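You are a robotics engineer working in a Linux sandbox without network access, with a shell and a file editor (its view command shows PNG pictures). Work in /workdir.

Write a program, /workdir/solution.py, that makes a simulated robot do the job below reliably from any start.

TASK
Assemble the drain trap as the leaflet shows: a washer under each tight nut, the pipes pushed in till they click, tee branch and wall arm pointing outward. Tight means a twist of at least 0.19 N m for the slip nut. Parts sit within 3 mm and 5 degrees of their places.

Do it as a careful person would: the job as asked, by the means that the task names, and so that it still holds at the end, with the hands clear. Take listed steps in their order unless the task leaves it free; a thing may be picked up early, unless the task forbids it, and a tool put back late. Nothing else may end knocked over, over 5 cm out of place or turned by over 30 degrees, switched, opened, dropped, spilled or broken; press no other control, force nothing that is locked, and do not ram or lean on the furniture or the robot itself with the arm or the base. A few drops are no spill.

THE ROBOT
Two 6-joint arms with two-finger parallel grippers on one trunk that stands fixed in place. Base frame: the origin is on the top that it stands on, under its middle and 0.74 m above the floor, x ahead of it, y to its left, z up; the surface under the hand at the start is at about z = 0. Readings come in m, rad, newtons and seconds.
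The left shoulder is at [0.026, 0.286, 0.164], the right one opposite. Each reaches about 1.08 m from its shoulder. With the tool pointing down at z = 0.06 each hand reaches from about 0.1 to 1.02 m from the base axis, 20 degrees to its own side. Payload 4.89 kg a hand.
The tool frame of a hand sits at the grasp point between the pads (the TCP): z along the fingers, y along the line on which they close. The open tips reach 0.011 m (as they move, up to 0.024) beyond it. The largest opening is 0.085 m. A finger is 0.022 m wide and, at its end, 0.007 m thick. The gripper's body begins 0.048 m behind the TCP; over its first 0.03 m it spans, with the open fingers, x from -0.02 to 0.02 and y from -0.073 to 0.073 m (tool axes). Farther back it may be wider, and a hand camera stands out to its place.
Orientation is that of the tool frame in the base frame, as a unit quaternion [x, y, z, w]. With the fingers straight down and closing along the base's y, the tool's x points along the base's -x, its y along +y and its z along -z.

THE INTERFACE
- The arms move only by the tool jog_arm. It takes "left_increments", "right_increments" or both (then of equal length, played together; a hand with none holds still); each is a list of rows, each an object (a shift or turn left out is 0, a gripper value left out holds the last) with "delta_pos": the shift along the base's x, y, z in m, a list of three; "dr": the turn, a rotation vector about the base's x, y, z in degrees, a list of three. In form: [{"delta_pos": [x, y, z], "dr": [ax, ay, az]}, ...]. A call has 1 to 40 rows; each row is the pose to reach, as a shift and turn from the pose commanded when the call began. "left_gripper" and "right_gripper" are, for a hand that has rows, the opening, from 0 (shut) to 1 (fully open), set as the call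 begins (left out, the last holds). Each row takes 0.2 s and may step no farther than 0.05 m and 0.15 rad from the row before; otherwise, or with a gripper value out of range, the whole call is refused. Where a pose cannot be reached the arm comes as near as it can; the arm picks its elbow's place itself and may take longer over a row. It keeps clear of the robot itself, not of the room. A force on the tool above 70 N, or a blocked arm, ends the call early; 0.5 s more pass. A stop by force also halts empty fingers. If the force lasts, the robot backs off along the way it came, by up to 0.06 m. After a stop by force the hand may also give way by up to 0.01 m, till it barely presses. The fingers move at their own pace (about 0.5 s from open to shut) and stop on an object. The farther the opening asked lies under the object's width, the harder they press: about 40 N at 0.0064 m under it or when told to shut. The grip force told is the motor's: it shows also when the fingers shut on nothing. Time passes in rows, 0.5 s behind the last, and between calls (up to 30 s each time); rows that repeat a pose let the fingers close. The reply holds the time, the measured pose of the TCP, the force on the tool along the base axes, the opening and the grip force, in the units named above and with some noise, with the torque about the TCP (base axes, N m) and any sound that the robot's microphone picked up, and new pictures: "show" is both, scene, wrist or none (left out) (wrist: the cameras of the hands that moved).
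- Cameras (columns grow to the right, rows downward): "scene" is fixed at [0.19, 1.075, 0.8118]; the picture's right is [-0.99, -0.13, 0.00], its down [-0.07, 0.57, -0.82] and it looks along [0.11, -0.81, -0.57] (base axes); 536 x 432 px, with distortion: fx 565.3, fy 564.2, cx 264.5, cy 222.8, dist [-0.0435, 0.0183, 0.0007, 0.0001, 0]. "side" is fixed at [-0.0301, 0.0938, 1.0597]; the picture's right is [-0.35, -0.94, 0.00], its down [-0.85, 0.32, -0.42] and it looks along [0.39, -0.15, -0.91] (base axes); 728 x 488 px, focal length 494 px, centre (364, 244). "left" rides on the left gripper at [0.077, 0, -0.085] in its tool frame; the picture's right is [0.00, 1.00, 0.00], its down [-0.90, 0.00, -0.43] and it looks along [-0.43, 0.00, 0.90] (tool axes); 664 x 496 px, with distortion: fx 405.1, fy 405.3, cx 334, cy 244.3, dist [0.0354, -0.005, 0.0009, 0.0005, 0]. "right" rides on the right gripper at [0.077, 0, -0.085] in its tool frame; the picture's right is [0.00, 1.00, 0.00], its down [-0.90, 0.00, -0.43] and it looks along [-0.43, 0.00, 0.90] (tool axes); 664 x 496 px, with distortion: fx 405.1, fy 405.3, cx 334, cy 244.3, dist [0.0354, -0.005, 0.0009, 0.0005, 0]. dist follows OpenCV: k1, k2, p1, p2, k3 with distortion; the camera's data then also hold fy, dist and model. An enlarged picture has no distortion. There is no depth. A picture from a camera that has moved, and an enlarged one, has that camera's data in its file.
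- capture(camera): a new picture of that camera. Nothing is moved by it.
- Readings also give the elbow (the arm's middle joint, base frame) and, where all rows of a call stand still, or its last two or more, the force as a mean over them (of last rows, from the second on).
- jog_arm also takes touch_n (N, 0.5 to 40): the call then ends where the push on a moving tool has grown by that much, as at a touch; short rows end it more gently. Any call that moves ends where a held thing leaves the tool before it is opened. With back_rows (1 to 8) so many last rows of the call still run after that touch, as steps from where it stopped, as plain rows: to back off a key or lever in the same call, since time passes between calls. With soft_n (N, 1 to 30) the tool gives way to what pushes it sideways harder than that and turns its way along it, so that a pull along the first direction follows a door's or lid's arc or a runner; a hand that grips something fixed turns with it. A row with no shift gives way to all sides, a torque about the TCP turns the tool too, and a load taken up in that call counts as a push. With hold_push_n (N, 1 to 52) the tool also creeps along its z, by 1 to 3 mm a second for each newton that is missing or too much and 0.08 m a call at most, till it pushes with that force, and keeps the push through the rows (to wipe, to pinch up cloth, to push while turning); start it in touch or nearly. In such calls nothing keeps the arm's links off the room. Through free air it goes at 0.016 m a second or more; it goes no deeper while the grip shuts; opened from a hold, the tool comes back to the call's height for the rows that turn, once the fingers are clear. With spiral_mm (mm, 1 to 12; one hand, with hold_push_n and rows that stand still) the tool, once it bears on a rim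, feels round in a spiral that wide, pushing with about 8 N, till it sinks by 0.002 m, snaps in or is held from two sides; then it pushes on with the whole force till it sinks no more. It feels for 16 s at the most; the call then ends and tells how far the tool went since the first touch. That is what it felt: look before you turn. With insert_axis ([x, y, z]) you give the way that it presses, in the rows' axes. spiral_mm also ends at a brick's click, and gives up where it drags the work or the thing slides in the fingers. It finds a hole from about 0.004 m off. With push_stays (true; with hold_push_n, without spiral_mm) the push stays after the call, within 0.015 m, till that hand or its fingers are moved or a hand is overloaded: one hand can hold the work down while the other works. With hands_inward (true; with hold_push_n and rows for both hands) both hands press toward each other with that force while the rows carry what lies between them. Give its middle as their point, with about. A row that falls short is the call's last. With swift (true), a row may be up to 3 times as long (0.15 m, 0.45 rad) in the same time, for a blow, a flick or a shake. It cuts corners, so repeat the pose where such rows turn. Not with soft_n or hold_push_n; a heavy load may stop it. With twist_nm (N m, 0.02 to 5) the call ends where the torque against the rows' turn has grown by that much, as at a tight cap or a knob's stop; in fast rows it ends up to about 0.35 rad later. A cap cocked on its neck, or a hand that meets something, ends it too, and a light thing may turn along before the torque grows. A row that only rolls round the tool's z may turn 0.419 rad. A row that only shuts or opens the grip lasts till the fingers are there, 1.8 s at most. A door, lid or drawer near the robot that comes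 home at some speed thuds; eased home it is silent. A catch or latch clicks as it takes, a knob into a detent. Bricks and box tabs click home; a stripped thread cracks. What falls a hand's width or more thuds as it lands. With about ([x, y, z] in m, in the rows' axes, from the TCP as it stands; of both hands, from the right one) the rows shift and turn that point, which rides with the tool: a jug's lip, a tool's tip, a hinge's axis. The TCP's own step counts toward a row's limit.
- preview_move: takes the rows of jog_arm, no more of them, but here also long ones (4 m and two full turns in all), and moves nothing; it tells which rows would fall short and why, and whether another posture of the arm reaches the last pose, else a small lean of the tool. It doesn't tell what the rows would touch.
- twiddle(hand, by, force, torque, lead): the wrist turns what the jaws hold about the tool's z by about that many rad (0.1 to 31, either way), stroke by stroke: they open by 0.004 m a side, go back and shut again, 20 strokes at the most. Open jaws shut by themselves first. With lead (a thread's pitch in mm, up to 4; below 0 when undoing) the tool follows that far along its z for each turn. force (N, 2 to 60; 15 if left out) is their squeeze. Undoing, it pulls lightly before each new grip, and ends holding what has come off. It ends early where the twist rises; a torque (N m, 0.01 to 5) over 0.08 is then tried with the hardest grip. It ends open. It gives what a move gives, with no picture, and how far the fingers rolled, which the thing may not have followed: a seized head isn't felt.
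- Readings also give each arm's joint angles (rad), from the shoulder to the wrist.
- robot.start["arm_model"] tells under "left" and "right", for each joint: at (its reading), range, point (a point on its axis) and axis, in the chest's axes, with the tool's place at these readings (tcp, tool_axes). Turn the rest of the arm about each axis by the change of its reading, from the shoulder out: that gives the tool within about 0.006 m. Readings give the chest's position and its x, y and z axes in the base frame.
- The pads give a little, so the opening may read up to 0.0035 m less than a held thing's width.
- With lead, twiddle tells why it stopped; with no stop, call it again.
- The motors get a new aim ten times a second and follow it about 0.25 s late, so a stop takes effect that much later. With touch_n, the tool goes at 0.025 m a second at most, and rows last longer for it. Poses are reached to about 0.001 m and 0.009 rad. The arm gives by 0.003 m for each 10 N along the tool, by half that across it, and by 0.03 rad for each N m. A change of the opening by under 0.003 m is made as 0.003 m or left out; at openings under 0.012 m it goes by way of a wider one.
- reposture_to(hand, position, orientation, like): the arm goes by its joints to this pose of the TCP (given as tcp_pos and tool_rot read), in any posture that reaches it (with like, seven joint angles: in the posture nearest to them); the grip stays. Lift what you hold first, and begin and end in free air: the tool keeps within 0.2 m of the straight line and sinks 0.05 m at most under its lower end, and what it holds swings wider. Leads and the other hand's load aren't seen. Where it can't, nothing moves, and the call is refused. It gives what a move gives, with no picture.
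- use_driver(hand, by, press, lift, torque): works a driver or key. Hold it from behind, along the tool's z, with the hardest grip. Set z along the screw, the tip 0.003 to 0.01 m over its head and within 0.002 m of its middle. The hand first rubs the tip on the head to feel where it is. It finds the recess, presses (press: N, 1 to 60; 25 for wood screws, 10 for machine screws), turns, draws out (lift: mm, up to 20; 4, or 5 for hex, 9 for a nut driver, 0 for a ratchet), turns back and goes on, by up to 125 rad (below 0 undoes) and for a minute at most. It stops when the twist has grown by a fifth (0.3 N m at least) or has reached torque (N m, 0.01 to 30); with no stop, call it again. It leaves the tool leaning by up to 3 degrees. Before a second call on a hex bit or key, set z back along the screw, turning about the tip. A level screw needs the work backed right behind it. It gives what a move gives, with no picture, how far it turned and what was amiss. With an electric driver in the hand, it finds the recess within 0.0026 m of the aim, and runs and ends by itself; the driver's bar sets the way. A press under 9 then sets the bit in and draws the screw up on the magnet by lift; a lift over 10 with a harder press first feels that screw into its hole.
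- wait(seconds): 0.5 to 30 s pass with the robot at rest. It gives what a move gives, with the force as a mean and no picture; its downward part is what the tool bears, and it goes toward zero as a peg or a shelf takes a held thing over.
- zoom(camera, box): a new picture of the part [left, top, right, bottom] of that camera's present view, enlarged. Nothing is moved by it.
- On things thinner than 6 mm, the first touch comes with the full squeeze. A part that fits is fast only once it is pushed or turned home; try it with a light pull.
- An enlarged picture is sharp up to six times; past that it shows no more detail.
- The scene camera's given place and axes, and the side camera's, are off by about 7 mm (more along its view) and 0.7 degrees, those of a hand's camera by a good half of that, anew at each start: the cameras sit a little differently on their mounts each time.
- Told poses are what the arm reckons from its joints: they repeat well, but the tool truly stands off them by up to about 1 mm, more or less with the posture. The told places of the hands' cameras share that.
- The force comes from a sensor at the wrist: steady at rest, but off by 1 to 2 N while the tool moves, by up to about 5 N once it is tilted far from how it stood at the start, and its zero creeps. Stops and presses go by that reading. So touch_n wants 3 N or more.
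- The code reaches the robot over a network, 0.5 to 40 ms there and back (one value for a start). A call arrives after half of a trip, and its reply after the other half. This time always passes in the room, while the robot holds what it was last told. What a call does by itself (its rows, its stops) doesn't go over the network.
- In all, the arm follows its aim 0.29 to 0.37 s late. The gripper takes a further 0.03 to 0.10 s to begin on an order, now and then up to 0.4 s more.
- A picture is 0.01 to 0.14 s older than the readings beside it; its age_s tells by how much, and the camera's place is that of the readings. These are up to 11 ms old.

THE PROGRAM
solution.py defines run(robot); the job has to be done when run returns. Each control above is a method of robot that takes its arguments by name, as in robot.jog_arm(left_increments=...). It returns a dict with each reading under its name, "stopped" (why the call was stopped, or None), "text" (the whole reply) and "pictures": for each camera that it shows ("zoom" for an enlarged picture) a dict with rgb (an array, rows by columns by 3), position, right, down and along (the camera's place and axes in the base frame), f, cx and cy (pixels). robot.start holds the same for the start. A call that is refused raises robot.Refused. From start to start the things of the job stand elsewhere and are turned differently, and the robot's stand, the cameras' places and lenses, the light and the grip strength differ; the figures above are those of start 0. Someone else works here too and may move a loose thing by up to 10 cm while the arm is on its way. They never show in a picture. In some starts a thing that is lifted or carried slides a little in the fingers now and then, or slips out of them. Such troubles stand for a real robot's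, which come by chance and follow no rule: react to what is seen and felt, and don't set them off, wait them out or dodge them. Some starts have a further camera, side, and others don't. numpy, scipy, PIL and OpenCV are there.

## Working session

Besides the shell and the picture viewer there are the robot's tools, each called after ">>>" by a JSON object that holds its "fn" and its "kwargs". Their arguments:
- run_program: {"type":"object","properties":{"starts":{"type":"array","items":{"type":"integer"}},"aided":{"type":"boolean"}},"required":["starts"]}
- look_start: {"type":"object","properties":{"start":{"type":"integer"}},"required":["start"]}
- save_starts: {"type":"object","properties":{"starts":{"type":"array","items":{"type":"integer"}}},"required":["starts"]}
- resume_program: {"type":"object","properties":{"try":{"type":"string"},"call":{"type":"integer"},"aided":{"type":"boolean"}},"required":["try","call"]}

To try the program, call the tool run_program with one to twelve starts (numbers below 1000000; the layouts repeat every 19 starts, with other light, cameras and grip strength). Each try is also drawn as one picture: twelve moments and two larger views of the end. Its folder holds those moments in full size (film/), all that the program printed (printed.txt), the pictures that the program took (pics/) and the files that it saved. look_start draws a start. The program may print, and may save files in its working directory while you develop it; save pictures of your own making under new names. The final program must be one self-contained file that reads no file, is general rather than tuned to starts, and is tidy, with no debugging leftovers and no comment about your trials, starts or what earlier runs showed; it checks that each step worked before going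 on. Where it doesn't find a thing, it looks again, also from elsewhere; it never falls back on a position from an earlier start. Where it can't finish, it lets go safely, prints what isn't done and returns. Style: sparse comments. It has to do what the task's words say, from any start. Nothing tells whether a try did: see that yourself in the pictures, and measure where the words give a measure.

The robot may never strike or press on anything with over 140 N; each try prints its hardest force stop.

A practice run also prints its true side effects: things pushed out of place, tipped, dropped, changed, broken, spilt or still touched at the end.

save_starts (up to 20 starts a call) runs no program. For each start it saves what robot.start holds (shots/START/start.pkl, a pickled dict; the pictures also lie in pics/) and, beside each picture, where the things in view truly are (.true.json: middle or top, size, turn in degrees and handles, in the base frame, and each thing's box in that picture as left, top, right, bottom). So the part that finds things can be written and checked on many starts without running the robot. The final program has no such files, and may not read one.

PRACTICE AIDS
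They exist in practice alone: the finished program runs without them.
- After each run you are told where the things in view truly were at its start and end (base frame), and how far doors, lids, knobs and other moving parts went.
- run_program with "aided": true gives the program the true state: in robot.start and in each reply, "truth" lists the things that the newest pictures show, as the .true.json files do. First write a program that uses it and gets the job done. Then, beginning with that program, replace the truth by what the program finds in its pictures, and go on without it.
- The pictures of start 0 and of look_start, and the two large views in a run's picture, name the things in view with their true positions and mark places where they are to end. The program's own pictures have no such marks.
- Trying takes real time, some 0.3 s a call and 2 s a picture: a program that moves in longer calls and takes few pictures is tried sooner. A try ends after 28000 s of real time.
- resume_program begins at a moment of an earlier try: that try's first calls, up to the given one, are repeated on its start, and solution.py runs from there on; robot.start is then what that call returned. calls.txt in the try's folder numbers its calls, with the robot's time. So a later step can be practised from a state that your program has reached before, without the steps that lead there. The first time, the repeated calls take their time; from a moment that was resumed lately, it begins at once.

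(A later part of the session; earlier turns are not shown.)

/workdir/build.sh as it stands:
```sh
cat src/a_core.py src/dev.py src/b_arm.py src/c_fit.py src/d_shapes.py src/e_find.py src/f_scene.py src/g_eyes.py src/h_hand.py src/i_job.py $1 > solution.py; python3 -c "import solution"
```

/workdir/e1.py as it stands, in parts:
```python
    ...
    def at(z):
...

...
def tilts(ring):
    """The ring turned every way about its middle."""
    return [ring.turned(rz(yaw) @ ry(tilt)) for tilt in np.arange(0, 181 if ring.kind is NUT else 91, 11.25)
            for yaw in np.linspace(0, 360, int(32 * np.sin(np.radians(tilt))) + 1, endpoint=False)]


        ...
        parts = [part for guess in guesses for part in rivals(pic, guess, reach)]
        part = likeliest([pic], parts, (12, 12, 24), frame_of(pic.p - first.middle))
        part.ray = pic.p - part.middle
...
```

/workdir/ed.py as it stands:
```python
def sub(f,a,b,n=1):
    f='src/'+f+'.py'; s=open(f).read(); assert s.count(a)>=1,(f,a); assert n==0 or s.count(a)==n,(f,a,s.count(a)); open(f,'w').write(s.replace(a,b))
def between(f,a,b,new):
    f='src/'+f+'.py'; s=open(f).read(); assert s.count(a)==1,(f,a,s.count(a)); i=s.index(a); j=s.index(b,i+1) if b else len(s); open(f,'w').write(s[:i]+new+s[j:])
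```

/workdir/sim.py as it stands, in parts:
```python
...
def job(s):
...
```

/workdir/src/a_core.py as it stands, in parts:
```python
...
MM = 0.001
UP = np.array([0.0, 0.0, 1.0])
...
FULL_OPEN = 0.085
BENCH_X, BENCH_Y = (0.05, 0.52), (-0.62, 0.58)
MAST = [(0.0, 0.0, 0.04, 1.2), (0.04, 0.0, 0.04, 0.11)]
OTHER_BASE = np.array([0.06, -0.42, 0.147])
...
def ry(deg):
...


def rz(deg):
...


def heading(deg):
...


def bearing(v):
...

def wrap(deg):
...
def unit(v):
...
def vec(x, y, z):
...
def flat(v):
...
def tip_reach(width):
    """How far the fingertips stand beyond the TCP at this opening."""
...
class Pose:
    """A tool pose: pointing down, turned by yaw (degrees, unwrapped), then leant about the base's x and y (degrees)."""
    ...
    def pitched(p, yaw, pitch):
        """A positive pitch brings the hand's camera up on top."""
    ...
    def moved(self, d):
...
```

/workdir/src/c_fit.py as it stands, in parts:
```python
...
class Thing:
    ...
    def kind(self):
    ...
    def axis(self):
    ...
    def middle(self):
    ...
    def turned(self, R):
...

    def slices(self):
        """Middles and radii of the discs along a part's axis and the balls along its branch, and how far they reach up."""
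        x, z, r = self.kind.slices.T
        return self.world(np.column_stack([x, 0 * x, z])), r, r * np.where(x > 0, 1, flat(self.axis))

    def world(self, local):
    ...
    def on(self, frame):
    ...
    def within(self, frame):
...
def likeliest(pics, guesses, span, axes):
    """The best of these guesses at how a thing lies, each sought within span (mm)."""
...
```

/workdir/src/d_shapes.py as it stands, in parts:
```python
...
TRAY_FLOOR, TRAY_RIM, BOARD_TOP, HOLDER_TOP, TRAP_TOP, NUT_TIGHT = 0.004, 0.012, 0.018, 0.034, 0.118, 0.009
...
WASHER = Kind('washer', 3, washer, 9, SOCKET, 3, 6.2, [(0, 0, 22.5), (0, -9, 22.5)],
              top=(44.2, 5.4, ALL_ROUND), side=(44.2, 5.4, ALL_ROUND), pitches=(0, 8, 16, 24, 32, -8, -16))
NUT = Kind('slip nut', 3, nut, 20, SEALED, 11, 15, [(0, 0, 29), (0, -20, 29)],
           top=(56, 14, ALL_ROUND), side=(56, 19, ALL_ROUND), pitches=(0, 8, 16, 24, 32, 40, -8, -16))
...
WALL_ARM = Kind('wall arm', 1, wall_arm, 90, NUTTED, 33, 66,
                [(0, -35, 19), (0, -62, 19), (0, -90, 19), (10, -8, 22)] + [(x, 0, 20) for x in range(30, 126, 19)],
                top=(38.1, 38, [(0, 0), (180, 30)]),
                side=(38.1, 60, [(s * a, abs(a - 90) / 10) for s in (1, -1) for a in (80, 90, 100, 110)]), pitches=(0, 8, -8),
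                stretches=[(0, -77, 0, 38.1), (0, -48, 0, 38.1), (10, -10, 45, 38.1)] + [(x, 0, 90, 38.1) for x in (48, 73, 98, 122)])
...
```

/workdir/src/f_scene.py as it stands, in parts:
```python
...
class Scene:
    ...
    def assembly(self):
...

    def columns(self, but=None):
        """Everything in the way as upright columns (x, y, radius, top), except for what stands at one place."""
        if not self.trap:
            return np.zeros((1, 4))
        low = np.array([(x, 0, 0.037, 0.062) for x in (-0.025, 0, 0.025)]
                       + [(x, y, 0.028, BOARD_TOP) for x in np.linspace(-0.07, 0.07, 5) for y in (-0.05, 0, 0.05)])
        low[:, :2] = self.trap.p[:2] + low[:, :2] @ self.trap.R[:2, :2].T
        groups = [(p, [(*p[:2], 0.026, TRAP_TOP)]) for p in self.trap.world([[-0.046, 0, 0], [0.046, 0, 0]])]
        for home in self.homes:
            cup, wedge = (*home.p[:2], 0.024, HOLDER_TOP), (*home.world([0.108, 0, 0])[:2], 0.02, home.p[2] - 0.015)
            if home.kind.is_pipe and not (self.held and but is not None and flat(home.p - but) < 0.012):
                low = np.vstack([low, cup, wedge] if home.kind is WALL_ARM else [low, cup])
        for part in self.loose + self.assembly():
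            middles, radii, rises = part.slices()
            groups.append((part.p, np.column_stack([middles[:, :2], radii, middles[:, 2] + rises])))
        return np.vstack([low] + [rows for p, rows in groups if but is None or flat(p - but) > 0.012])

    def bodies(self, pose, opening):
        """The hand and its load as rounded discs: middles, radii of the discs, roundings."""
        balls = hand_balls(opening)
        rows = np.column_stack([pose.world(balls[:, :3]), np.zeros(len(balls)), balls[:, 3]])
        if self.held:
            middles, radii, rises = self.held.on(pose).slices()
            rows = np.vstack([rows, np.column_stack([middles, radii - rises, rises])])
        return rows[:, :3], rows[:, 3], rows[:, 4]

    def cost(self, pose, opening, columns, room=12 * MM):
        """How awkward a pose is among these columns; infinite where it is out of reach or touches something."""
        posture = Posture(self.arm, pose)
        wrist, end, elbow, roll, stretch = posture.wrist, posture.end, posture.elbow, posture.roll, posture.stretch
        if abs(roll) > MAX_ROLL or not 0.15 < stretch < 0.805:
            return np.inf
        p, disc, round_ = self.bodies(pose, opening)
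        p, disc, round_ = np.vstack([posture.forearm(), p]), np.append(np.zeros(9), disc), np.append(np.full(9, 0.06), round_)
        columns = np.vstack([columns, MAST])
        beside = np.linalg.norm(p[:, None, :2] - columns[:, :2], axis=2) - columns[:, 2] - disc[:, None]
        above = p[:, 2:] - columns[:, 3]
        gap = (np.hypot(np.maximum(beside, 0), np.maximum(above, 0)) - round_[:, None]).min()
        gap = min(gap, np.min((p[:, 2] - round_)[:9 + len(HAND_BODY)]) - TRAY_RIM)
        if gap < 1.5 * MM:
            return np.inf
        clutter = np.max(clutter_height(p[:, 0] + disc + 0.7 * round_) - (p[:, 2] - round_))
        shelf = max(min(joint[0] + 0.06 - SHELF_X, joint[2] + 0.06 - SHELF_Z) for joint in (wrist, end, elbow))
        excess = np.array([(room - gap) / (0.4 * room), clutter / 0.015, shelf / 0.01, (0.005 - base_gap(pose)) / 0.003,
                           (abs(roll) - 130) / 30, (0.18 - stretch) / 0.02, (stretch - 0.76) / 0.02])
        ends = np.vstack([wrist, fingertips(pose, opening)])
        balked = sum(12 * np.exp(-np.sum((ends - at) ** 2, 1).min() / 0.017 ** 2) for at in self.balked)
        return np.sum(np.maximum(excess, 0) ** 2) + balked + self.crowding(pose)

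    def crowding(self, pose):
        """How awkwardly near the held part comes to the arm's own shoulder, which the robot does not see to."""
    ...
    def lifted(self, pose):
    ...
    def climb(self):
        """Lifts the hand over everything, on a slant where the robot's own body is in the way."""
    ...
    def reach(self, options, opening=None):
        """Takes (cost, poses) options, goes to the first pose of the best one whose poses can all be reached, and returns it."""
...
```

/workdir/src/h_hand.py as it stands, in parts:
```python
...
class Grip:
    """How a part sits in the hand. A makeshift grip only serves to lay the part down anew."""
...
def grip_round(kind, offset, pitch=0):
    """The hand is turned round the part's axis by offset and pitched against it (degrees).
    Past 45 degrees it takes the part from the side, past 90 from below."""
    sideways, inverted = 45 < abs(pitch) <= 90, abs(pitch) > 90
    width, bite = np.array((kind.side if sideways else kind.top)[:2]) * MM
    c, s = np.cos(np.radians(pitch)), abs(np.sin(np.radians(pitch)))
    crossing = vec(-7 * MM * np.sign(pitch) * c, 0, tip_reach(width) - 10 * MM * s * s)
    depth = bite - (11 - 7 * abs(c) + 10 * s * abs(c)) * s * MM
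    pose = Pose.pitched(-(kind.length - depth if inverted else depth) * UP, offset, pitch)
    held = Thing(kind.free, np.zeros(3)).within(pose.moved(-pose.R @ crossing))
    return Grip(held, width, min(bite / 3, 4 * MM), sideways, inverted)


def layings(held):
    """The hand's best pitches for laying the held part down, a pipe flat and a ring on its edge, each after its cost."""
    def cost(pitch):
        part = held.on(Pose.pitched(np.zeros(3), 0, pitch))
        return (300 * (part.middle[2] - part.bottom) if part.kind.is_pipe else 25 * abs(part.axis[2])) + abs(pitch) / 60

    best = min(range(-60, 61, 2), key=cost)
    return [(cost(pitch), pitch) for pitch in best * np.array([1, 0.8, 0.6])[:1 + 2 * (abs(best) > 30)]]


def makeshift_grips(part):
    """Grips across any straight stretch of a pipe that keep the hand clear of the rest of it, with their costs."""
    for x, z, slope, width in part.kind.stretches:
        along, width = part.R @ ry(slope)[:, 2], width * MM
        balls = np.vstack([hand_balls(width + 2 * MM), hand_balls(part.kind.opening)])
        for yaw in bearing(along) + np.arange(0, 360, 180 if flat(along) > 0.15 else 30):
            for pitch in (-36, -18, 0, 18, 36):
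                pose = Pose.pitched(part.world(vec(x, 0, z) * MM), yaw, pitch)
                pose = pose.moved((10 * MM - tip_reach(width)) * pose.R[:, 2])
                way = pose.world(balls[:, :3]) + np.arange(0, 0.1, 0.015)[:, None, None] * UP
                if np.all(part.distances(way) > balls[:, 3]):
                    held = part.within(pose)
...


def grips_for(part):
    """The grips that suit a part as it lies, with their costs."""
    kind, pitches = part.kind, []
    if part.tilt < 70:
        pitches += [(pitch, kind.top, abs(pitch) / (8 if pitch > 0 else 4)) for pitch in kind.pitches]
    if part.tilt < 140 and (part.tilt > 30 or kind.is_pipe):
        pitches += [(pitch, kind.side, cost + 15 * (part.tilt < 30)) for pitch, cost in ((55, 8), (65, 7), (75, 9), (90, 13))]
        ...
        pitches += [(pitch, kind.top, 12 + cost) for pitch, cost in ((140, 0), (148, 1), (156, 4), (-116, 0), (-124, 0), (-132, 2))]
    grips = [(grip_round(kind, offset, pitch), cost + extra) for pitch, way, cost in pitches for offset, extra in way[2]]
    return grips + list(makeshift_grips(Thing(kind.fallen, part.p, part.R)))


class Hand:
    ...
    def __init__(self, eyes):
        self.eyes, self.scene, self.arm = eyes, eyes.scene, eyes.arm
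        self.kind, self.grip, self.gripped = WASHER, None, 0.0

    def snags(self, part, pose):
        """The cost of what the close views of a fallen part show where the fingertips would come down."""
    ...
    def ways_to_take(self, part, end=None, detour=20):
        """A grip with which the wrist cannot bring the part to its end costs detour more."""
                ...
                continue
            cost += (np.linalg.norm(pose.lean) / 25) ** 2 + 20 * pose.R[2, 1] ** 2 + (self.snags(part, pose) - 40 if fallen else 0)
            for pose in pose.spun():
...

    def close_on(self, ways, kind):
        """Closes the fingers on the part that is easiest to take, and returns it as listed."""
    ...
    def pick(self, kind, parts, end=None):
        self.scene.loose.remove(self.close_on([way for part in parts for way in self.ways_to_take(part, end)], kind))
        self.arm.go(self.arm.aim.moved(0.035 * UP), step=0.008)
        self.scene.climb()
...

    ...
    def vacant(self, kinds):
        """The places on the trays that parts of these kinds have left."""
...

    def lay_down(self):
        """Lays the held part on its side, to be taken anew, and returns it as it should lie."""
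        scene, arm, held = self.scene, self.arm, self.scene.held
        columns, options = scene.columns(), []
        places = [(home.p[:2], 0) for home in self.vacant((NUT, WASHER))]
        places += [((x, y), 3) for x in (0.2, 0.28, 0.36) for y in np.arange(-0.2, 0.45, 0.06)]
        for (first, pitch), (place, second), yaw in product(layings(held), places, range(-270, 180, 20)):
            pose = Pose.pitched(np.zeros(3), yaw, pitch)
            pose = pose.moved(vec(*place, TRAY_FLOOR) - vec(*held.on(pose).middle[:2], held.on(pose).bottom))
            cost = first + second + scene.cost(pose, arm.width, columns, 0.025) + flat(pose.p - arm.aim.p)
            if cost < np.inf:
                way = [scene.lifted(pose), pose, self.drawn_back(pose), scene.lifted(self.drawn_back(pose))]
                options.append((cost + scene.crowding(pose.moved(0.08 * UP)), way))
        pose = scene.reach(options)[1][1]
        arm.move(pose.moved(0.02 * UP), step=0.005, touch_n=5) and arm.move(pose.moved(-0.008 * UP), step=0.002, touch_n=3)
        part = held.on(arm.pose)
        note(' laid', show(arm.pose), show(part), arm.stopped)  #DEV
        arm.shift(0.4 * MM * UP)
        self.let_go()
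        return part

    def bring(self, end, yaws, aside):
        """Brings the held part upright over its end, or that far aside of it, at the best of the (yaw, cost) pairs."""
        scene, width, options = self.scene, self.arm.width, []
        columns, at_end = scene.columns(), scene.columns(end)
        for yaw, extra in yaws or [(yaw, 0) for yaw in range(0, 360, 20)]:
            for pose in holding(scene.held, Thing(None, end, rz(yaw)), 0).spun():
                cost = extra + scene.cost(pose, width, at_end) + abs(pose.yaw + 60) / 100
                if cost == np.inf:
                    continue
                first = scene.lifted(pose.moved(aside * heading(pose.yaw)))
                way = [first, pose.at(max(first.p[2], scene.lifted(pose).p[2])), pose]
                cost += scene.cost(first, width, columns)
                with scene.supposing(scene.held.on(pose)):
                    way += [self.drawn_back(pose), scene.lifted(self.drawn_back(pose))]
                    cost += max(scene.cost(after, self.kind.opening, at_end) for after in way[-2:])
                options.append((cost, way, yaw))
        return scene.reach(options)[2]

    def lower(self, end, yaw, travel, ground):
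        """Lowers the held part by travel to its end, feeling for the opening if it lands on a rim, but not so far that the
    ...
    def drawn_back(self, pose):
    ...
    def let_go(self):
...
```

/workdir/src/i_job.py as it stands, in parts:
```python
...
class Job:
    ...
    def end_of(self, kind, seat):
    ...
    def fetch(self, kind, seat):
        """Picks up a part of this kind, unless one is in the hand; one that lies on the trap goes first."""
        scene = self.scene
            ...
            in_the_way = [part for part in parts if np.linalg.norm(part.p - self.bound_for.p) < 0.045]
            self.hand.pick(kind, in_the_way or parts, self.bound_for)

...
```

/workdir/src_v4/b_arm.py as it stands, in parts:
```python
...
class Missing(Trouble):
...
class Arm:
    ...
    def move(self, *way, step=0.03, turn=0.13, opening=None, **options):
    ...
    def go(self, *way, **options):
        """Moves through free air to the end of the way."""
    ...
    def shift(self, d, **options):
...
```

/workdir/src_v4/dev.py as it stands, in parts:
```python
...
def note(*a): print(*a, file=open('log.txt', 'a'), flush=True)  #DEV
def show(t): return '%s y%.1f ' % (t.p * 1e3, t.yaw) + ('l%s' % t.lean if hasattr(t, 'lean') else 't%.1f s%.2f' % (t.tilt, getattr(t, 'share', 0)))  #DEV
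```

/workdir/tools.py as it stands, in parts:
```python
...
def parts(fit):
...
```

```bash
cd /workdir && cat > e2.py <<'EOF'
from ed import *
sub('e_find','np.arange(0, 181 if ring.kind is NUT else 91, 11.25)','range(0, 181 if ring.kind is NUT else 91, 15)')
sub('e_find','int(32 * np.sin','int(27 * np.sin')
sub('h_hand','''    return Grip(held, width, min(bite / 3, 4 * MM), sideways, inverted)
''','''    return Grip(held, width, min(bite / 3, 4 * MM), sideways, inverted or sideways and not kind.is_pipe)
''')
between('h_hand','def layings(held):','def makeshift_grips','''def layings(held):
    """The hand's best pitches for laying the held part down, a pipe flat and a ring nearly upright, each after its cost."""
    def cost(pitch):
        part = held.on(Pose.pitched(np.zeros(3), 0, pitch))
        return abs(pitch) / 60 + (300 * (part.middle[2] - part.bottom) if part.kind.is_pipe else max(part.tilt - 20, 0) / 8)

    best = min(range(-60, 61, 2) if held.kind.is_pipe else range(-48, 61, 2), key=cost)
    return [(cost(pitch), pitch) for pitch in best * np.array([1, 0.8, 0.6])[:1 + 2 * (abs(best) > 30)]]


''')
between('h_hand','    def lay_down(self):','    def bring(','''    def lay_down(self):
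        """Lays the held part down, to be taken anew, and returns it as it should lie."""
        scene, arm, held = self.scene, self.arm, self.scene.held
        columns, options = scene.columns(), []
        places = [(home.p[:2], 0) for home in self.vacant((NUT, WASHER))]
        places += [((x, y), 3) for x in (0.2, 0.28, 0.36) for y in np.arange(-0.2, 0.45, 0.06)]
        for (first, pitch), (place, second), yaw in product(layings(held), places, range(-270, 180, 20)):
            pose = Pose.pitched(np.zeros(3), yaw, pitch)
            part = held.on(pose)
            lead = 0 if part.kind.is_pipe else 0.02 * (1 - part.axis[2]) * part.axis[:2]
            pose = pose.moved(vec(*place + lead, TRAY_FLOOR) - vec(*part.middle[:2], part.bottom))
            cost = first + second + scene.cost(pose, arm.width, columns, 0.025) + flat(pose.p - arm.aim.p)
            if cost < np.inf:
                way = [scene.lifted(pose), pose, self.drawn_back(pose), scene.lifted(self.drawn_back(pose))]
                options.append((cost + scene.crowding(pose.moved(0.08 * UP)), way))
        pose = scene.reach(options)[1][1]
        arm.move(pose.moved(0.02 * UP), step=0.005, touch_n=5) and arm.move(pose.moved(-0.008 * UP), step=0.002, touch_n=3)
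        part = held.on(arm.pose)
        note(' laid', show(arm.pose), show(part), arm.stopped)  #DEV
        arm.shift(0.4 * MM * UP)
        self.let_go()
        if part.kind.is_pipe:
            return part
        if part.tilt > 48:
            self.topple(part, bearing(-part.axis))
        return Thing(part.shape, vec(*(part.middle - 0.03 * (1 - part.axis[2]) * part.axis)[:2], part.bottom + part.kind.length))

    def topple(self, ring, way):
        """Tips a ring that stands on its edge over, toward this heading."""
        scene, opening, options = self.scene, 0.016, []
        top, columns = vec(*ring.middle[:2], ring.bottom + 0.8 * ring.kind.width + tip_reach(opening)), scene.columns(ring.p)
        for yaw, pitch in product(wrap(way) + np.arange(-360, 181, 180), (0, 15, -15, 30)):
            start, end = (Pose.pitched(top + d * heading(way), yaw, pitch) for d in (-0.033 - ring.kind.length / 2, 0.022))
            cost = abs(pitch) / 10 + abs(yaw - self.arm.aim.yaw) / 200 + sum(scene.cost(pose, opening, columns) for pose in (start, end))
            options.append((cost, [scene.lifted(start), start, end, scene.lifted(end)]))
        with suppress(Trouble):
            _, start, end, _ = scene.reach(options, opening)[1]
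            self.arm.move(start, step=0.005, touch_n=5) and self.arm.move(end, step=0.004, touch_n=5)
            note(' toppled', show(self.arm.pose), self.arm.stopped)  #DEV
            scene.climb()

''')
EOF
python3 e2.py && bash build.sh && grep -n "sideways" src/*.py
```

```text
src/a_core.py:74:        self.sideways = np.hypot(*self.lean) > 42
src/h_hand.py:12:    def __init__(self, held, width, play, sideways, makeshift):
src/h_hand.py:13:        self.held, self.width, self.play, self.sideways, self.makeshift = held, width, play, sideways, makeshift
src/h_hand.py:14:        self.on_top = not (sideways or makeshift)
src/h_hand.py:23:    sideways, inverted = 45 < abs(pitch) <= 90, abs(pitch) > 90
src/h_hand.py:24:    width, bite = np.array((kind.side if sideways else kind.top)[:2]) * MM
src/h_hand.py:30:    return Grip(held, width, min(bite / 3, 4 * MM), sideways, inverted or sideways and not kind.is_pipe)
src/h_hand.py:153:        if self.grip.sideways:
src/h_hand.py:250:            arm.jog([arm.aim] * 3, hold_push_n=8, spiral_mm=3 + self.grip.sideways, insert_axis=[0, 0, -1])
src/h_hand.py:263:        yaw = self.bring(mouth.p + kind.rest * UP, yaws, 0 if self.grip.sideways else 0.058)
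src/h_hand.py:264:        if not self.grip.sideways:
src/h_hand.py:284:        return pose.moved(-(0.05 if pose.sideways else self.kind.top[1] * MM + 0.02) * pose.R[:, 2])
src/i_job.py:60:            if turn or self.arm.aim.sideways or flat(self.arm.aim.p - expected.p) > 0.06:
src/i_job.py:198:            yaw = self.place(seat, [(goal.yaw + off, cost / (1 + 4 * hand.grip.sideways)) for off, cost in offs if kind.keyed])
src/i_job.py:199:            ready = not hand.grip.sideways and (not kind.keyed or yaw == goal.yaw)
```

```bash
cd /workdir && cat sim.py t21.py | head -70; grep -n "washer" runs/029_start3/log.txt | tail -12; grep -E "^trap|  no " runs/029_start3/log.txt | tail -5;  grep -E "^trap|examined slip|  no |TROUBLE" runs/029_start10/log.txt | tail -22 | cut -c1-220
```

```text
from tools import *
import solution as S
class R: pass
def job(s):
    r=R(); r.start=pickle.load(open(f'shots/{s}/start.pkl','rb')); j=S.Job(r); sc=j.scene; T=truths(s); t=T['clamped trap bend'][0]
    sc.trap=S.Thing(S.BARE_TRAP,[*t['centre'][:2],.118],rz(t['yaw']))
    for k,n in ((S.WASHER,'slip washer'),(S.NUT,'slip nut'),(S.TEE,'baffle tee'),(S.WALL_ARM,'wall arm'),(S.TAILPIECE,'tailpiece')):
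        for t in T[n]:
            p=np.array(t['centre'])+{S.TEE:0.0135,S.WALL_ARM:-0.058}.get(k,0)*heading(t['yaw']); p[2]=.004+k.length
            sc.loose.append(S.Thing(k.shape,p,rz(t['yaw']+180*(k is S.TEE))))
    return j
from sim import *
import sys
MM=.001
A,B,T=S.Seat(-46,0,180),S.Seat(46,0,0),S.Seat(-46,86,0)
def upto(j,kind):
    sc=j.scene; sc.homes=list(sc.loose)
    seq=[(S.WASHER,A),(S.NUT,A),(S.WASHER,B),(S.NUT,B),(S.TEE,A),(S.WALL_ARM,B),(S.WASHER,T),(S.NUT,T),(S.TAILPIECE,T)]
    for k,seat in seq:
        sc.loose.remove(next(p for p in sc.loose if p.kind is k))
        if k is kind: return seat
        e=j.end_of(k,seat); e.shape=k.seated; e.p[2]-=0.006*(k is S.NUT); sc.fitted.append(e.within(sc.trap))
class Got(Exception): pass
if __name__=='__main__':
  for s in range(19):
    out=[]
    for kind in (S.TEE,S.WALL_ARM,S.TAILPIECE):
        j=job(s); seat=upto(j,kind); sc=j.scene; goal=j.end_of(kind,seat); j.hand.kind=kind
        def reach(options,opening=None): raise Got(min([o[0] for o in options],default=np.inf))
        sc.reach=reach; j.arm.width=kind.width
        for pitch in (55,65,75,90):
          for off in ((90,-90) if kind.keyed else (0,)):
            sc.held=S.Grip(kind,off,pitch).held
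            offs=[(off, 2 * abs(off)) for off in (0, 8, -8)] + [(off, 17 + abs(off) / 8) for off in range(-120, 121, 15)]
            try: j.hand.bring(goal.p,[(goal.yaw+o,c/5) for o,c in offs if kind.keyed],0)
            except Got as g: out.append('%3.0f'%min(g.args[0],999))
        out.append('|')
    print('%2d'%s,' '.join(out))
207:hidden washer
209:hidden washer
211:hidden washer
213:hidden washer
215:hidden washer
217:hidden washer
219:hidden washer
221:hidden washer
223:hidden washer
225:hidden washer
227:hidden washer
229:hidden washer
trap [264.5 -29.4 118.7] y-12.9 t0.0 s0.00
trap [264.8 -18.7 118.3] y174.9 t0.0 s0.00
TROUBLE t272 the arm was stopped on its way
TROUBLE t511 the arm was stopped on its way
TROUBLE t600 the wall arm is not to be found
TROUBLE t721 the arm was stopped on its way
TROUBLE t776 the arm was stopped on its way
TROUBLE t814 the washer is askew in the fingers
TROUBLE t818 the washer is askew in the fingers
TROUBLE t892 the arm was stopped on its way
  examined slip nut [309.7 -19.2 197.3] y120.0 t23.1 s0.39
  examined slip nut [330.  -66.3  40.5] y0.0 t0.9 s0.73
TROUBLE t994 the place is out of reach
TROUBLE t999 the place is out of reach
TROUBLE t1000 the place is out of reach
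TROUBLE t1002 the place is out of reach
TROUBLE t1004 the place is out of reach
TROUBLE t1005 the place is out of reach
TROUBLE t1007 the place is out of reach
TROUBLE t1008 the place is out of reach
TROUBLE t1010 the place is out of reach
TROUBLE t1012 the place is out of reach
TROUBLE t1013 the place is out of reach
```

```bash
cd /workdir && cat > t36.py <<'EOF'
from t21 import *
def test(s,upto_kind,n,part,trap=None):
    j=job(s); sc=j.scene
    if trap: sc.trap=S.Thing(S.BARE_TRAP,np.array(trap[:3])*MM,rz(trap[3]))
    sc.homes=list(sc.loose)
    seq=[(S.WASHER,A),(S.NUT,A),(S.WASHER,B),(S.NUT,B),(S.TEE,A),(S.WALL_ARM,B),(S.WASHER,T),(S.NUT,T),(S.TAILPIECE,T)]
    for k,seat in seq[:n]:
        sc.loose.remove(next(p for p in sc.loose if p.kind is k))
        e=j.end_of(k,seat); e.shape=k.seated; e.p[2]-=0.006*(k is S.NUT); sc.fitted.append(e.within(sc.trap))
    sc.loose.append(part); j.hand.snags=lambda *a:40
    ways=sorted(j.hand.ways_to_take(part),key=lambda w:w[0])
    print(len(ways),[(round(w[0]),S.show(w[1][1])) for w in ways[:3]]); return j
if __name__=='__main__':
    test(3,None,5,S.Thing(S.WASHER.fallen,[.3635,-.087,.022],rz(167.3-180)@ry(89.9)),(264.5,-29.4,118.7,-12.9))
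    test(3,None,5,S.Thing(S.WASHER.fallen,[.3635,-.087,.022],rz(167.3)@ry(89.9)),(264.5,-29.4,118.7,-12.9))
    test(10,None,7,S.Thing(S.NUT.fallen,[.330,-.0663,.0405]),(264.8,-18.7,118.3,174.9))
EOF
python3 t36.py; sed -n 195,208p runs/029_start3/log.txt | cut -c1-200
```

```text
12 [(23, '[368.3 -91.3  33.8] y-192.7 l[14.6 -3.4]'), (25, '[368.9 -88.2  34.2] y-192.7 l[-0.  -0.1]'), (36, '[369.6 -85.2  33.8] y-192.7 l[-14.7   3.2]')]
0 []
0 []
take tee [219.2 -15.6 245.9] y-57.6 l[-0.4 -0.3] part [218.7 -16.5 206.2] y167.6 t0.0 s0.82
take tee [218.7 -15.8 205.4] y-57.6 l[ 0.  -0.2] part [218.9 -16.4 206.2] y167.6 t0.0 s0.83
 closed [218.7 -15.8 205.6] y-57.1 l[ 0.1 -0.2] 48.4 [0.5 0.6 0.5] 29.6
 turned [219.7 -15.5 206.5] y168.4 t0.1 s0.65 goal 167.1
  push [218.8 -15.8 205.5] [-0.1  0.4  2.5]
  push [218.8 -15.9 205.3] [-0.2  0.2  7.4]
  push [218.9 -16.2 205.3] [-0.5  1.4 10.2]
  push [218.9 -15.8 205.2] [-0.2  0.6 12.4]
  ! t832 snap |  [218.  -16.7 204.1] y-57.6 l[-0.  -0.3]
  push [218.  -16.7 204.1] [-3.1 -1.5 14.8]
 placed [219.  -16.6 205.1] y167.7 t0.2 s0.87 off [ 0.2 -0.  -1.2]
== room for the wall arm t838 real 677
hidden washer
TROUBLE t838 the place is out of reach
```

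```bash
cd /workdir && cat > e3.py <<'EOF'
from ed import *
sub('c_fit','''    def slices(self):''','''    def righted(self):
        """A washer is the same either way up."""
        return self.turned(self.R @ ry(180)) if self.kind is WASHER and self.tilt > 90 else self

    def slices(self):''')
sub('g_eyes','''        part = likeliest([pic], parts, (12''','''        part = likeliest([pic], [part.righted() for part in parts], (12''')
sub('h_hand','''        part = held.on(Pose.pitched(np.zeros(3), 0, pitch))
''','''        part = held.on(Pose.pitched(np.zeros(3), 0, pitch)).righted()
''')
sub('h_hand','''            part = held.on(pose)
            lead''','''            part = held.on(pose).righted()
            lead''')
sub('h_hand','''        part = held.on(arm.pose)
        note(' laid''','''        part = held.on(arm.pose).righted()
        note(' laid''')
between('h_hand','''    if part.tilt < 140 and (part.tilt > 30 or kind.is_pipe):''','''    grips = [(grip_round''','''    if kind.is_pipe and part.tilt < 140:
        pitches += [(pitch, kind.side, cost + 15 * (part.tilt < 30)) for pitch, cost in ((55, 8), (65, 7), (75, 9), (90, 13))]
    if not kind.is_pipe and part.tilt > 30:
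        pitches += [(pitch, kind.side, 8 + layings(grip_round(kind, 0, pitch).held)[0][0])
                    for pitch in (55, 70, 90, 110, 125, 140, 148, 156, -55, -70, -90, -105, -116, -124, -132)]
''')
between('h_hand','    def topple(self, ring, way):','    def bring(','''    def shove(self, ring, strokes):
        """Moves the nearly closed fingertips along the easiest of the (cost, start, end) strokes; returns that stroke."""
        scene, arm, opening, options = self.scene, self.arm, 0.013, []
        columns = scene.columns(ring.p)
        for (cost, *points), yaw, pitch in product(strokes, range(-270, 181, 90), (0, 15, -15, 30, -30, 42)):
            pose = Pose.pitched(np.zeros(3), wrap(bearing(points[1] - points[0])) + yaw, pitch)
            start, end = (pose.moved(point - tip_reach(opening) * pose.R[:, 2]) for point in points)
            cost += abs(pitch) / 10 + yaw % 180 / 45 + sum(scene.cost(pose, opening, columns) for pose in (start, end))
            if cost < np.inf:
                back = start.moved(-0.06 * pose.R[:, 2])
                options.append((cost + scene.cost(back, opening, columns), [scene.lifted(back), back, start, end, scene.lifted(end)], points))
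        _, (_, back, start, end, _), points = scene.reach(options, opening)
        arm.go(back, step=0.02)
        arm.move(start, step=0.004, touch_n=4)
        arm.shift(MM * UP)
        arm.move(end.at(arm.aim.p[2]), step=0.004, touch_n=5)
        note(' shoved', show(start), show(arm.pose), arm.stopped)  #DEV
        scene.climb()
        return points

    def topple(self, ring, signs=(-1, 1)):
        """Tips over a ring that stands on its edge; toward its lower end it comes to lie upright. Returns it as it should lie."""
        top, way = vec(*ring.middle[:2], ring.bottom + 0.8 * ring.kind.width), unit(ring.axis * [1, 1, 0])
        start, end = self.shove(ring, [(5 * (sign > 0), top - sign * (0.033 + ring.kind.length / 2) * way, top + sign * 0.022 * way) for sign in signs])
        return Thing(ring.shape, vec(*(ring.middle + 0.03 * unit(end - start))[:2], ring.bottom + ring.kind.length))

    def dislodge(self, ring):
        """Moves a ring that lies where the fingers cannot get round it, and returns it as it should lie."""
        if 60 < ring.tilt < 120:
            return self.topple(ring)
        hole, columns = ring.middle - 0.2 * ring.kind.length * UP, self.scene.columns(ring.p)
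        ways = [0.065 * heading(yaw) for yaw in range(0, 360, 20)]
        costs = [sum(self.scene.cost(Pose(ring.p + way + 0.01 * UP, yaw), FULL_OPEN, columns, 0.03) > 3 for yaw in range(-150, 1, 30)) for way in ways]
        start, end = self.shove(ring, [(3 * cost, hole, hole + way) for cost, way in zip(costs, ways)])
        return Thing(ring.shape, ring.p + 0.85 * (end - start), ring.R)

''')
sub('h_hand','''        if part.kind.is_pipe:
            return part
        if part.tilt > 48:
            self.topple(part, bearing(-part.axis))
        return Thing(part.shape, vec(*(part.middle - 0.03 * (1 - part.axis[2]) * part.axis)[:2], part.bottom + part.kind.length))
''','''        if not part.kind.is_pipe and part.tilt > 48:
            with suppress(Trouble):
                return self.topple(part, [-1])
        return part
''')
EOF
python3 e3.py && bash build.sh && cat > t37.py <<'EOF'
from t36 import *
test(3,None,5,S.Thing(S.WASHER.fallen,[.3635,-.087,.022],rz(167.3)@ry(89.9)),(264.5,-29.4,118.7,-12.9))
def setup(s,n):
    j=job(s); sc=j.scene; sc.homes=list(sc.loose)
    seq=[(S.WASHER,A),(S.NUT,A),(S.WASHER,B),(S.NUT,B),(S.TEE,A),(S.WALL_ARM,B),(S.WASHER,T),(S.NUT,T),(S.TAILPIECE,T)]
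    for k,seat in seq[:n]:
        sc.loose.remove(next(p for p in sc.loose if p.kind is k))
        e=j.end_of(k,seat); e.shape=k.seated; e.p[2]-=0.006*(k is S.NUT); sc.fitted.append(e.within(sc.trap))
    j.hand.snags=lambda *a:40
    def reach(options,opening=None): raise Got(min([o[0] for o in options],default=np.inf))
    sc.reach=reach
    return j
if __name__=='__main__':
 for s,n,kind in ((10,7,S.NUT),(3,6,S.WASHER)):
  j=setup(s,n); sc=j.scene; print(s,n,kind.name,S.show(sc.trap))
  for v in np.arange(-.1,.101,.025):
    row=''
    for u in np.arange(-.15,.181,.03):
        if np.hypot(max(abs(u)-.046,0),v)<.046: row+='     .  '; continue
        p=sc.trap.world([u,v,0]); p[2]=(.018 if abs(u)<.095 and abs(v)<.075 else 0)+kind.length
        part=S.Thing(kind.fallen,p); sc.loose.append(part)
        c=min([w[0] for w in j.hand.ways_to_take(part)],default=np.inf); d=''
        if c>25:
            try: j.hand.dislodge(part)
            except Got as g: d='/%.0f'%min(g.args[0],999)
        sc.loose.remove(part); row+='%8s'%('%.0f'%min(c,999)+d)
    print(row,flush=True)
EOF
time timeout 570 python3 t37.py
```

```text
30 [(15, '[383.8 -94.7  33.3] y-10.1 l[18.5 16.7]'), (15, '[384.5 -91.7  33.7] y-12.7 l[ 4.4 19.6]'), (63, '[388.2 -92.6  32.3] y-12.7 l[ 7.7 34.2]')]
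10 7 slip nut [264. -19. 118.] y175.0 t0.0 s0.00
   30/63       6       6       1       1       1       1       0       0       0       0       0
   28/62       5       6 999/999 999/999 999/999 999/999 999/999       2       2       0       0
   37/67   50/53       6       7       7   999/5       9       9       5  999/14       5       9
   50/86   99/58 999/999     .       .       .       .       .   999/999 999/999 999/999 999/999
   59/85 999/245     .       .       .       .       .       .       .   999/999 999/999 999/999
   44/55   87/33 999/999     .       .       .       .       .   999/999 999/999 999/999 999/999
      19   35/27       6      10       9  999/14       8       8       6  999/12       7       9
      15       5       1       2       2       1       1       1       1       3       3       3
      14       2       3       3       6       6       3       1       3       2       1       2
3 6 washer [264. -29. 118.] y-13.0 t0.0 s0.00
       0       1       3       4       3       1       2       4       3       2       6   27/60
       1       1       3 999/999 999/999 999/999 999/999 999/999       4      11   32/35   58/79
       4       9       6       9 999/999 999/999 999/999       8       6  999/26   48/45  93/106
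  999/22  999/25 999/999     .       .       .       .       .   999/999 999/999 999/999 999/999
 999/999 999/999     .       .       .       .       .       .       .   999/999 999/999 999/999
       3  999/11 999/999     .       .       .       .       .   999/999 999/999 999/999 999/598
       1       3       5       7 999/999 999/999 999/999       6       8  999/77   79/82 140/177
       0       0       0       1       1       1       1       1       4   33/40   57/76  94/167
       0       0       0       0       1       1       0       1       9      14   46/80  97/164
real	0m41.982s
user	0m41.835s
sys	0m0.036s
```

```bash
cd /workdir && cat > e4.py <<'EOF'
from ed import *
sub('a_core','MAST = [(0.0, 0.0, 0.04, 1.2), (0.04, 0.0, 0.04, 0.11)]','MAST = [(0.0, 0.0, 0.04, 1.2, 0.0), (0.04, 0.0, 0.04, 0.11, 0.0)]')
between('f_scene','    def columns(self, but=None):','    def bodies(','''    def columns(self, but=None):
        """Everything in the way as upright columns (x, y, radius, top, bottom), except for what stands at one place."""
        if not self.trap:
            return np.zeros((1, 5))
        low = np.array([(x, 0, 0.037, 0.062, 0) for x in (-0.025, 0, 0.025)]
                       + [(x, y, 0.028, BOARD_TOP, 0) for x in np.linspace(-0.07, 0.07, 5) for y in (-0.05, 0, 0.05)])
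        low[:, :2] = self.trap.p[:2] + low[:, :2] @ self.trap.R[:2, :2].T
        groups = [(p, [(*p[:2], 0.026, TRAP_TOP, 0)]) for p in self.trap.world([[-0.046, 0, 0], [0.046, 0, 0]])]
        for home in self.homes:
            cup, wedge = (*home.p[:2], 0.024, HOLDER_TOP, 0), (*home.world([0.108, 0, 0])[:2], 0.02, home.p[2] - 0.015, 0)
            if home.kind.is_pipe and not (self.held and but is not None and flat(home.p - but) < 0.012):
                low = np.vstack([low, cup, wedge] if home.kind is WALL_ARM else [low, cup])
        for part in self.loose + self.assembly():
            middles, radii, rises = part.slices()
            bottoms = (middles[:, 2] - rises) * (part.kind.slices[:, 0] > 0)
            groups.append((part.p, np.column_stack([middles[:, :2], radii, middles[:, 2] + rises, bottoms])))
        return np.vstack([low] + [rows for p, rows in groups if but is None or flat(p - but) > 0.012])

''')
sub('f_scene','''    def cost(self, pose, opening, columns, room=12 * MM):
        """How awkward a pose is among these columns; infinite where it is out of reach or touches something."""''','''    def cost(self, pose, opening, columns, room=12 * MM, under=False):
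        """How awkward a pose is among these columns, or also under them; infinite where it is out of reach or touches."""''')
sub('f_scene','above = p[:, 2:] - columns[:, 3]','above = np.maximum(p[:, 2:] - columns[:, 3], under * (columns[:, 4] - p[:, 2:]))')
between('h_hand','    def shove(self, ring, strokes):','    def topple(','''    def shove(self, ring, strokes):
        """Draws the nearly closed fingertips along the easiest of the (cost, start, end) strokes; returns that stroke."""
        scene, arm, opening, options = self.scene, self.arm, 0.013, []
        columns = scene.columns(ring.p)
        for (cost, *points), yaw, pitch in product(strokes, range(-360, 181, 90), (0, 15, -15, 30, -30, 42, 55)):
            pose = Pose.pitched(np.zeros(3), wrap(bearing(points[1] - points[0])) + yaw, pitch)
            start, end = (pose.moved(point - tip_reach(opening) * pose.R[:, 2]) for point in points)
            cost += abs(pitch) / 10 + yaw % 180 / 45 + scene.cost(start, opening, columns, under=True)
            if cost < np.inf:
                before, after = (pose.moved(-0.09 * pose.R[:, 2]) for pose in (start, end))
                cost += sum(scene.cost(pose, opening, columns, under=pose is end) for pose in (before, end, after))
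                options.append((cost, [scene.lifted(before), before, start, end, after], points))
        _, (_, before, start, end, after), points = scene.reach(options, opening)
        arm.go(before, step=0.02)
        arm.move(start, step=0.004, touch_n=4)
        arm.shift(MM * UP)
        arm.move(end.at(arm.aim.p[2]), step=0.004, touch_n=5)
        note(' shoved', show(start), show(arm.pose), arm.stopped)  #DEV
        arm.move(arm.aim.moved(0.01 * UP), arm.aim.moved(after.p - end.p), step=0.01)
        scene.climb()
        return points

''')
sub('h_hand','''        self.scene.loose.remove(self.close_on([way for part in parts for way in self.ways_to_take(part, end)], kind))
''','''        ways = [way for part in parts for way in self.ways_to_take(part, end)]
        if not kind.is_pipe and min([way[0] for way in ways], default=np.inf) > 30 * (1 + self.shoves):
            self.shoves += 1
            hint = self.dislodge(parts[0])
            self.scene.loose.remove(parts[0])
            raise Missing(kind, hint)
        self.scene.loose.remove(self.close_on(ways, kind))
''')
sub('h_hand',"self.kind, self.grip, self.gripped = WASHER, None, 0.0","self.kind, self.grip, self.gripped, self.shoves = WASHER, None, 0.0, 0")
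sub('h_hand',"(self.snags(part, pose) - 40 if fallen else 0)","(self.snags(part, pose) if fallen else 0)")
sub('i_job','''        """Picks up a part of this kind, unless one is in the hand; one that lies on the trap goes first."""''','''        """Picks up a part of this kind, unless one is in the hand; one that lies on the trap or astray goes first."""''')
sub('i_job','''self.hand.pick(kind, in_the_way or parts, self.bound_for)''','''self.hand.pick(kind, in_the_way or [part for part in parts if part.shape is kind.fallen] or parts, self.bound_for)''')
EOF
python3 e4.py && bash build.sh && sed -i 's/snags=lambda \*a:40/snags=lambda *a:0/' t36.py t37.py && sed -i 's/abs(u)<.095 and abs(v)<.075/abs(u)<.11 and abs(v)<.09/' t37.py && time timeout 570 python3 t37.py
```

```text
30 [(15, '[383.8 -94.7  33.3] y-10.1 l[18.5 16.7]'), (15, '[384.5 -91.7  33.7] y-12.7 l[ 4.4 19.6]'), (63, '[388.2 -92.6  32.3] y-12.7 l[ 7.7 34.2]')]
10 7 slip nut [264. -19. 118.] y175.0 t0.0 s0.00
   30/62       6       6       1       1       1       1       0       0       0       0       0
   28/61       5       1       1       1       0       0       1       0       2       0       0
   37/62   50/52       6       7       7   999/5       9       9       5  999/14       5       9
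   50/67   99/57  999/67     .       .       .       .       .    999/31  999/20  999/19  999/26
   59/77  999/75     .       .       .       .       .       .       .    999/27  999/24 999/999
   44/53   87/30  999/26     .       .       .       .       .    999/26  999/24  999/24  999/27
      19   35/27       6      10       9  999/15       8       8       6  999/12       7       9
      15       5       1       2       2       1       1       1       1       3       3       3
      14       2       3       3       6       6       3       1       3       2       1       2
3 6 washer [264. -29. 118.] y-13.0 t0.0 s0.00
       0       1       3       4       3       1       2       4       3       2       6   27/57
       1       1       1       2       2       2       2       2       2      11   32/35   58/73
       4       9       6       9 999/999 999/999 999/999       8       6  999/26   48/45   93/98
  999/21  999/24 999/999     .       .       .       .       .   999/999  999/27  999/62 999/141
  999/18 999/999     .       .       .       .       .       .       .   999/258 999/177 999/169
       3  999/11 999/999     .       .       .       .       .   999/999  999/64  999/88 999/139
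       1       3       5       7 999/999 999/999 999/999       6       8  999/77   79/79 140/137
       0       0       0       1       1       1       1       1       4   33/40   57/75  94/151
       0       0       0       0       1       1       0       1       9      14   46/79  97/149
real	0m38.208s
user	0m38.321s
sys	0m0.052s
```

```bash
cd /workdir && bash build.sh && cp -r src src_v5
```

```text
(no output)
```

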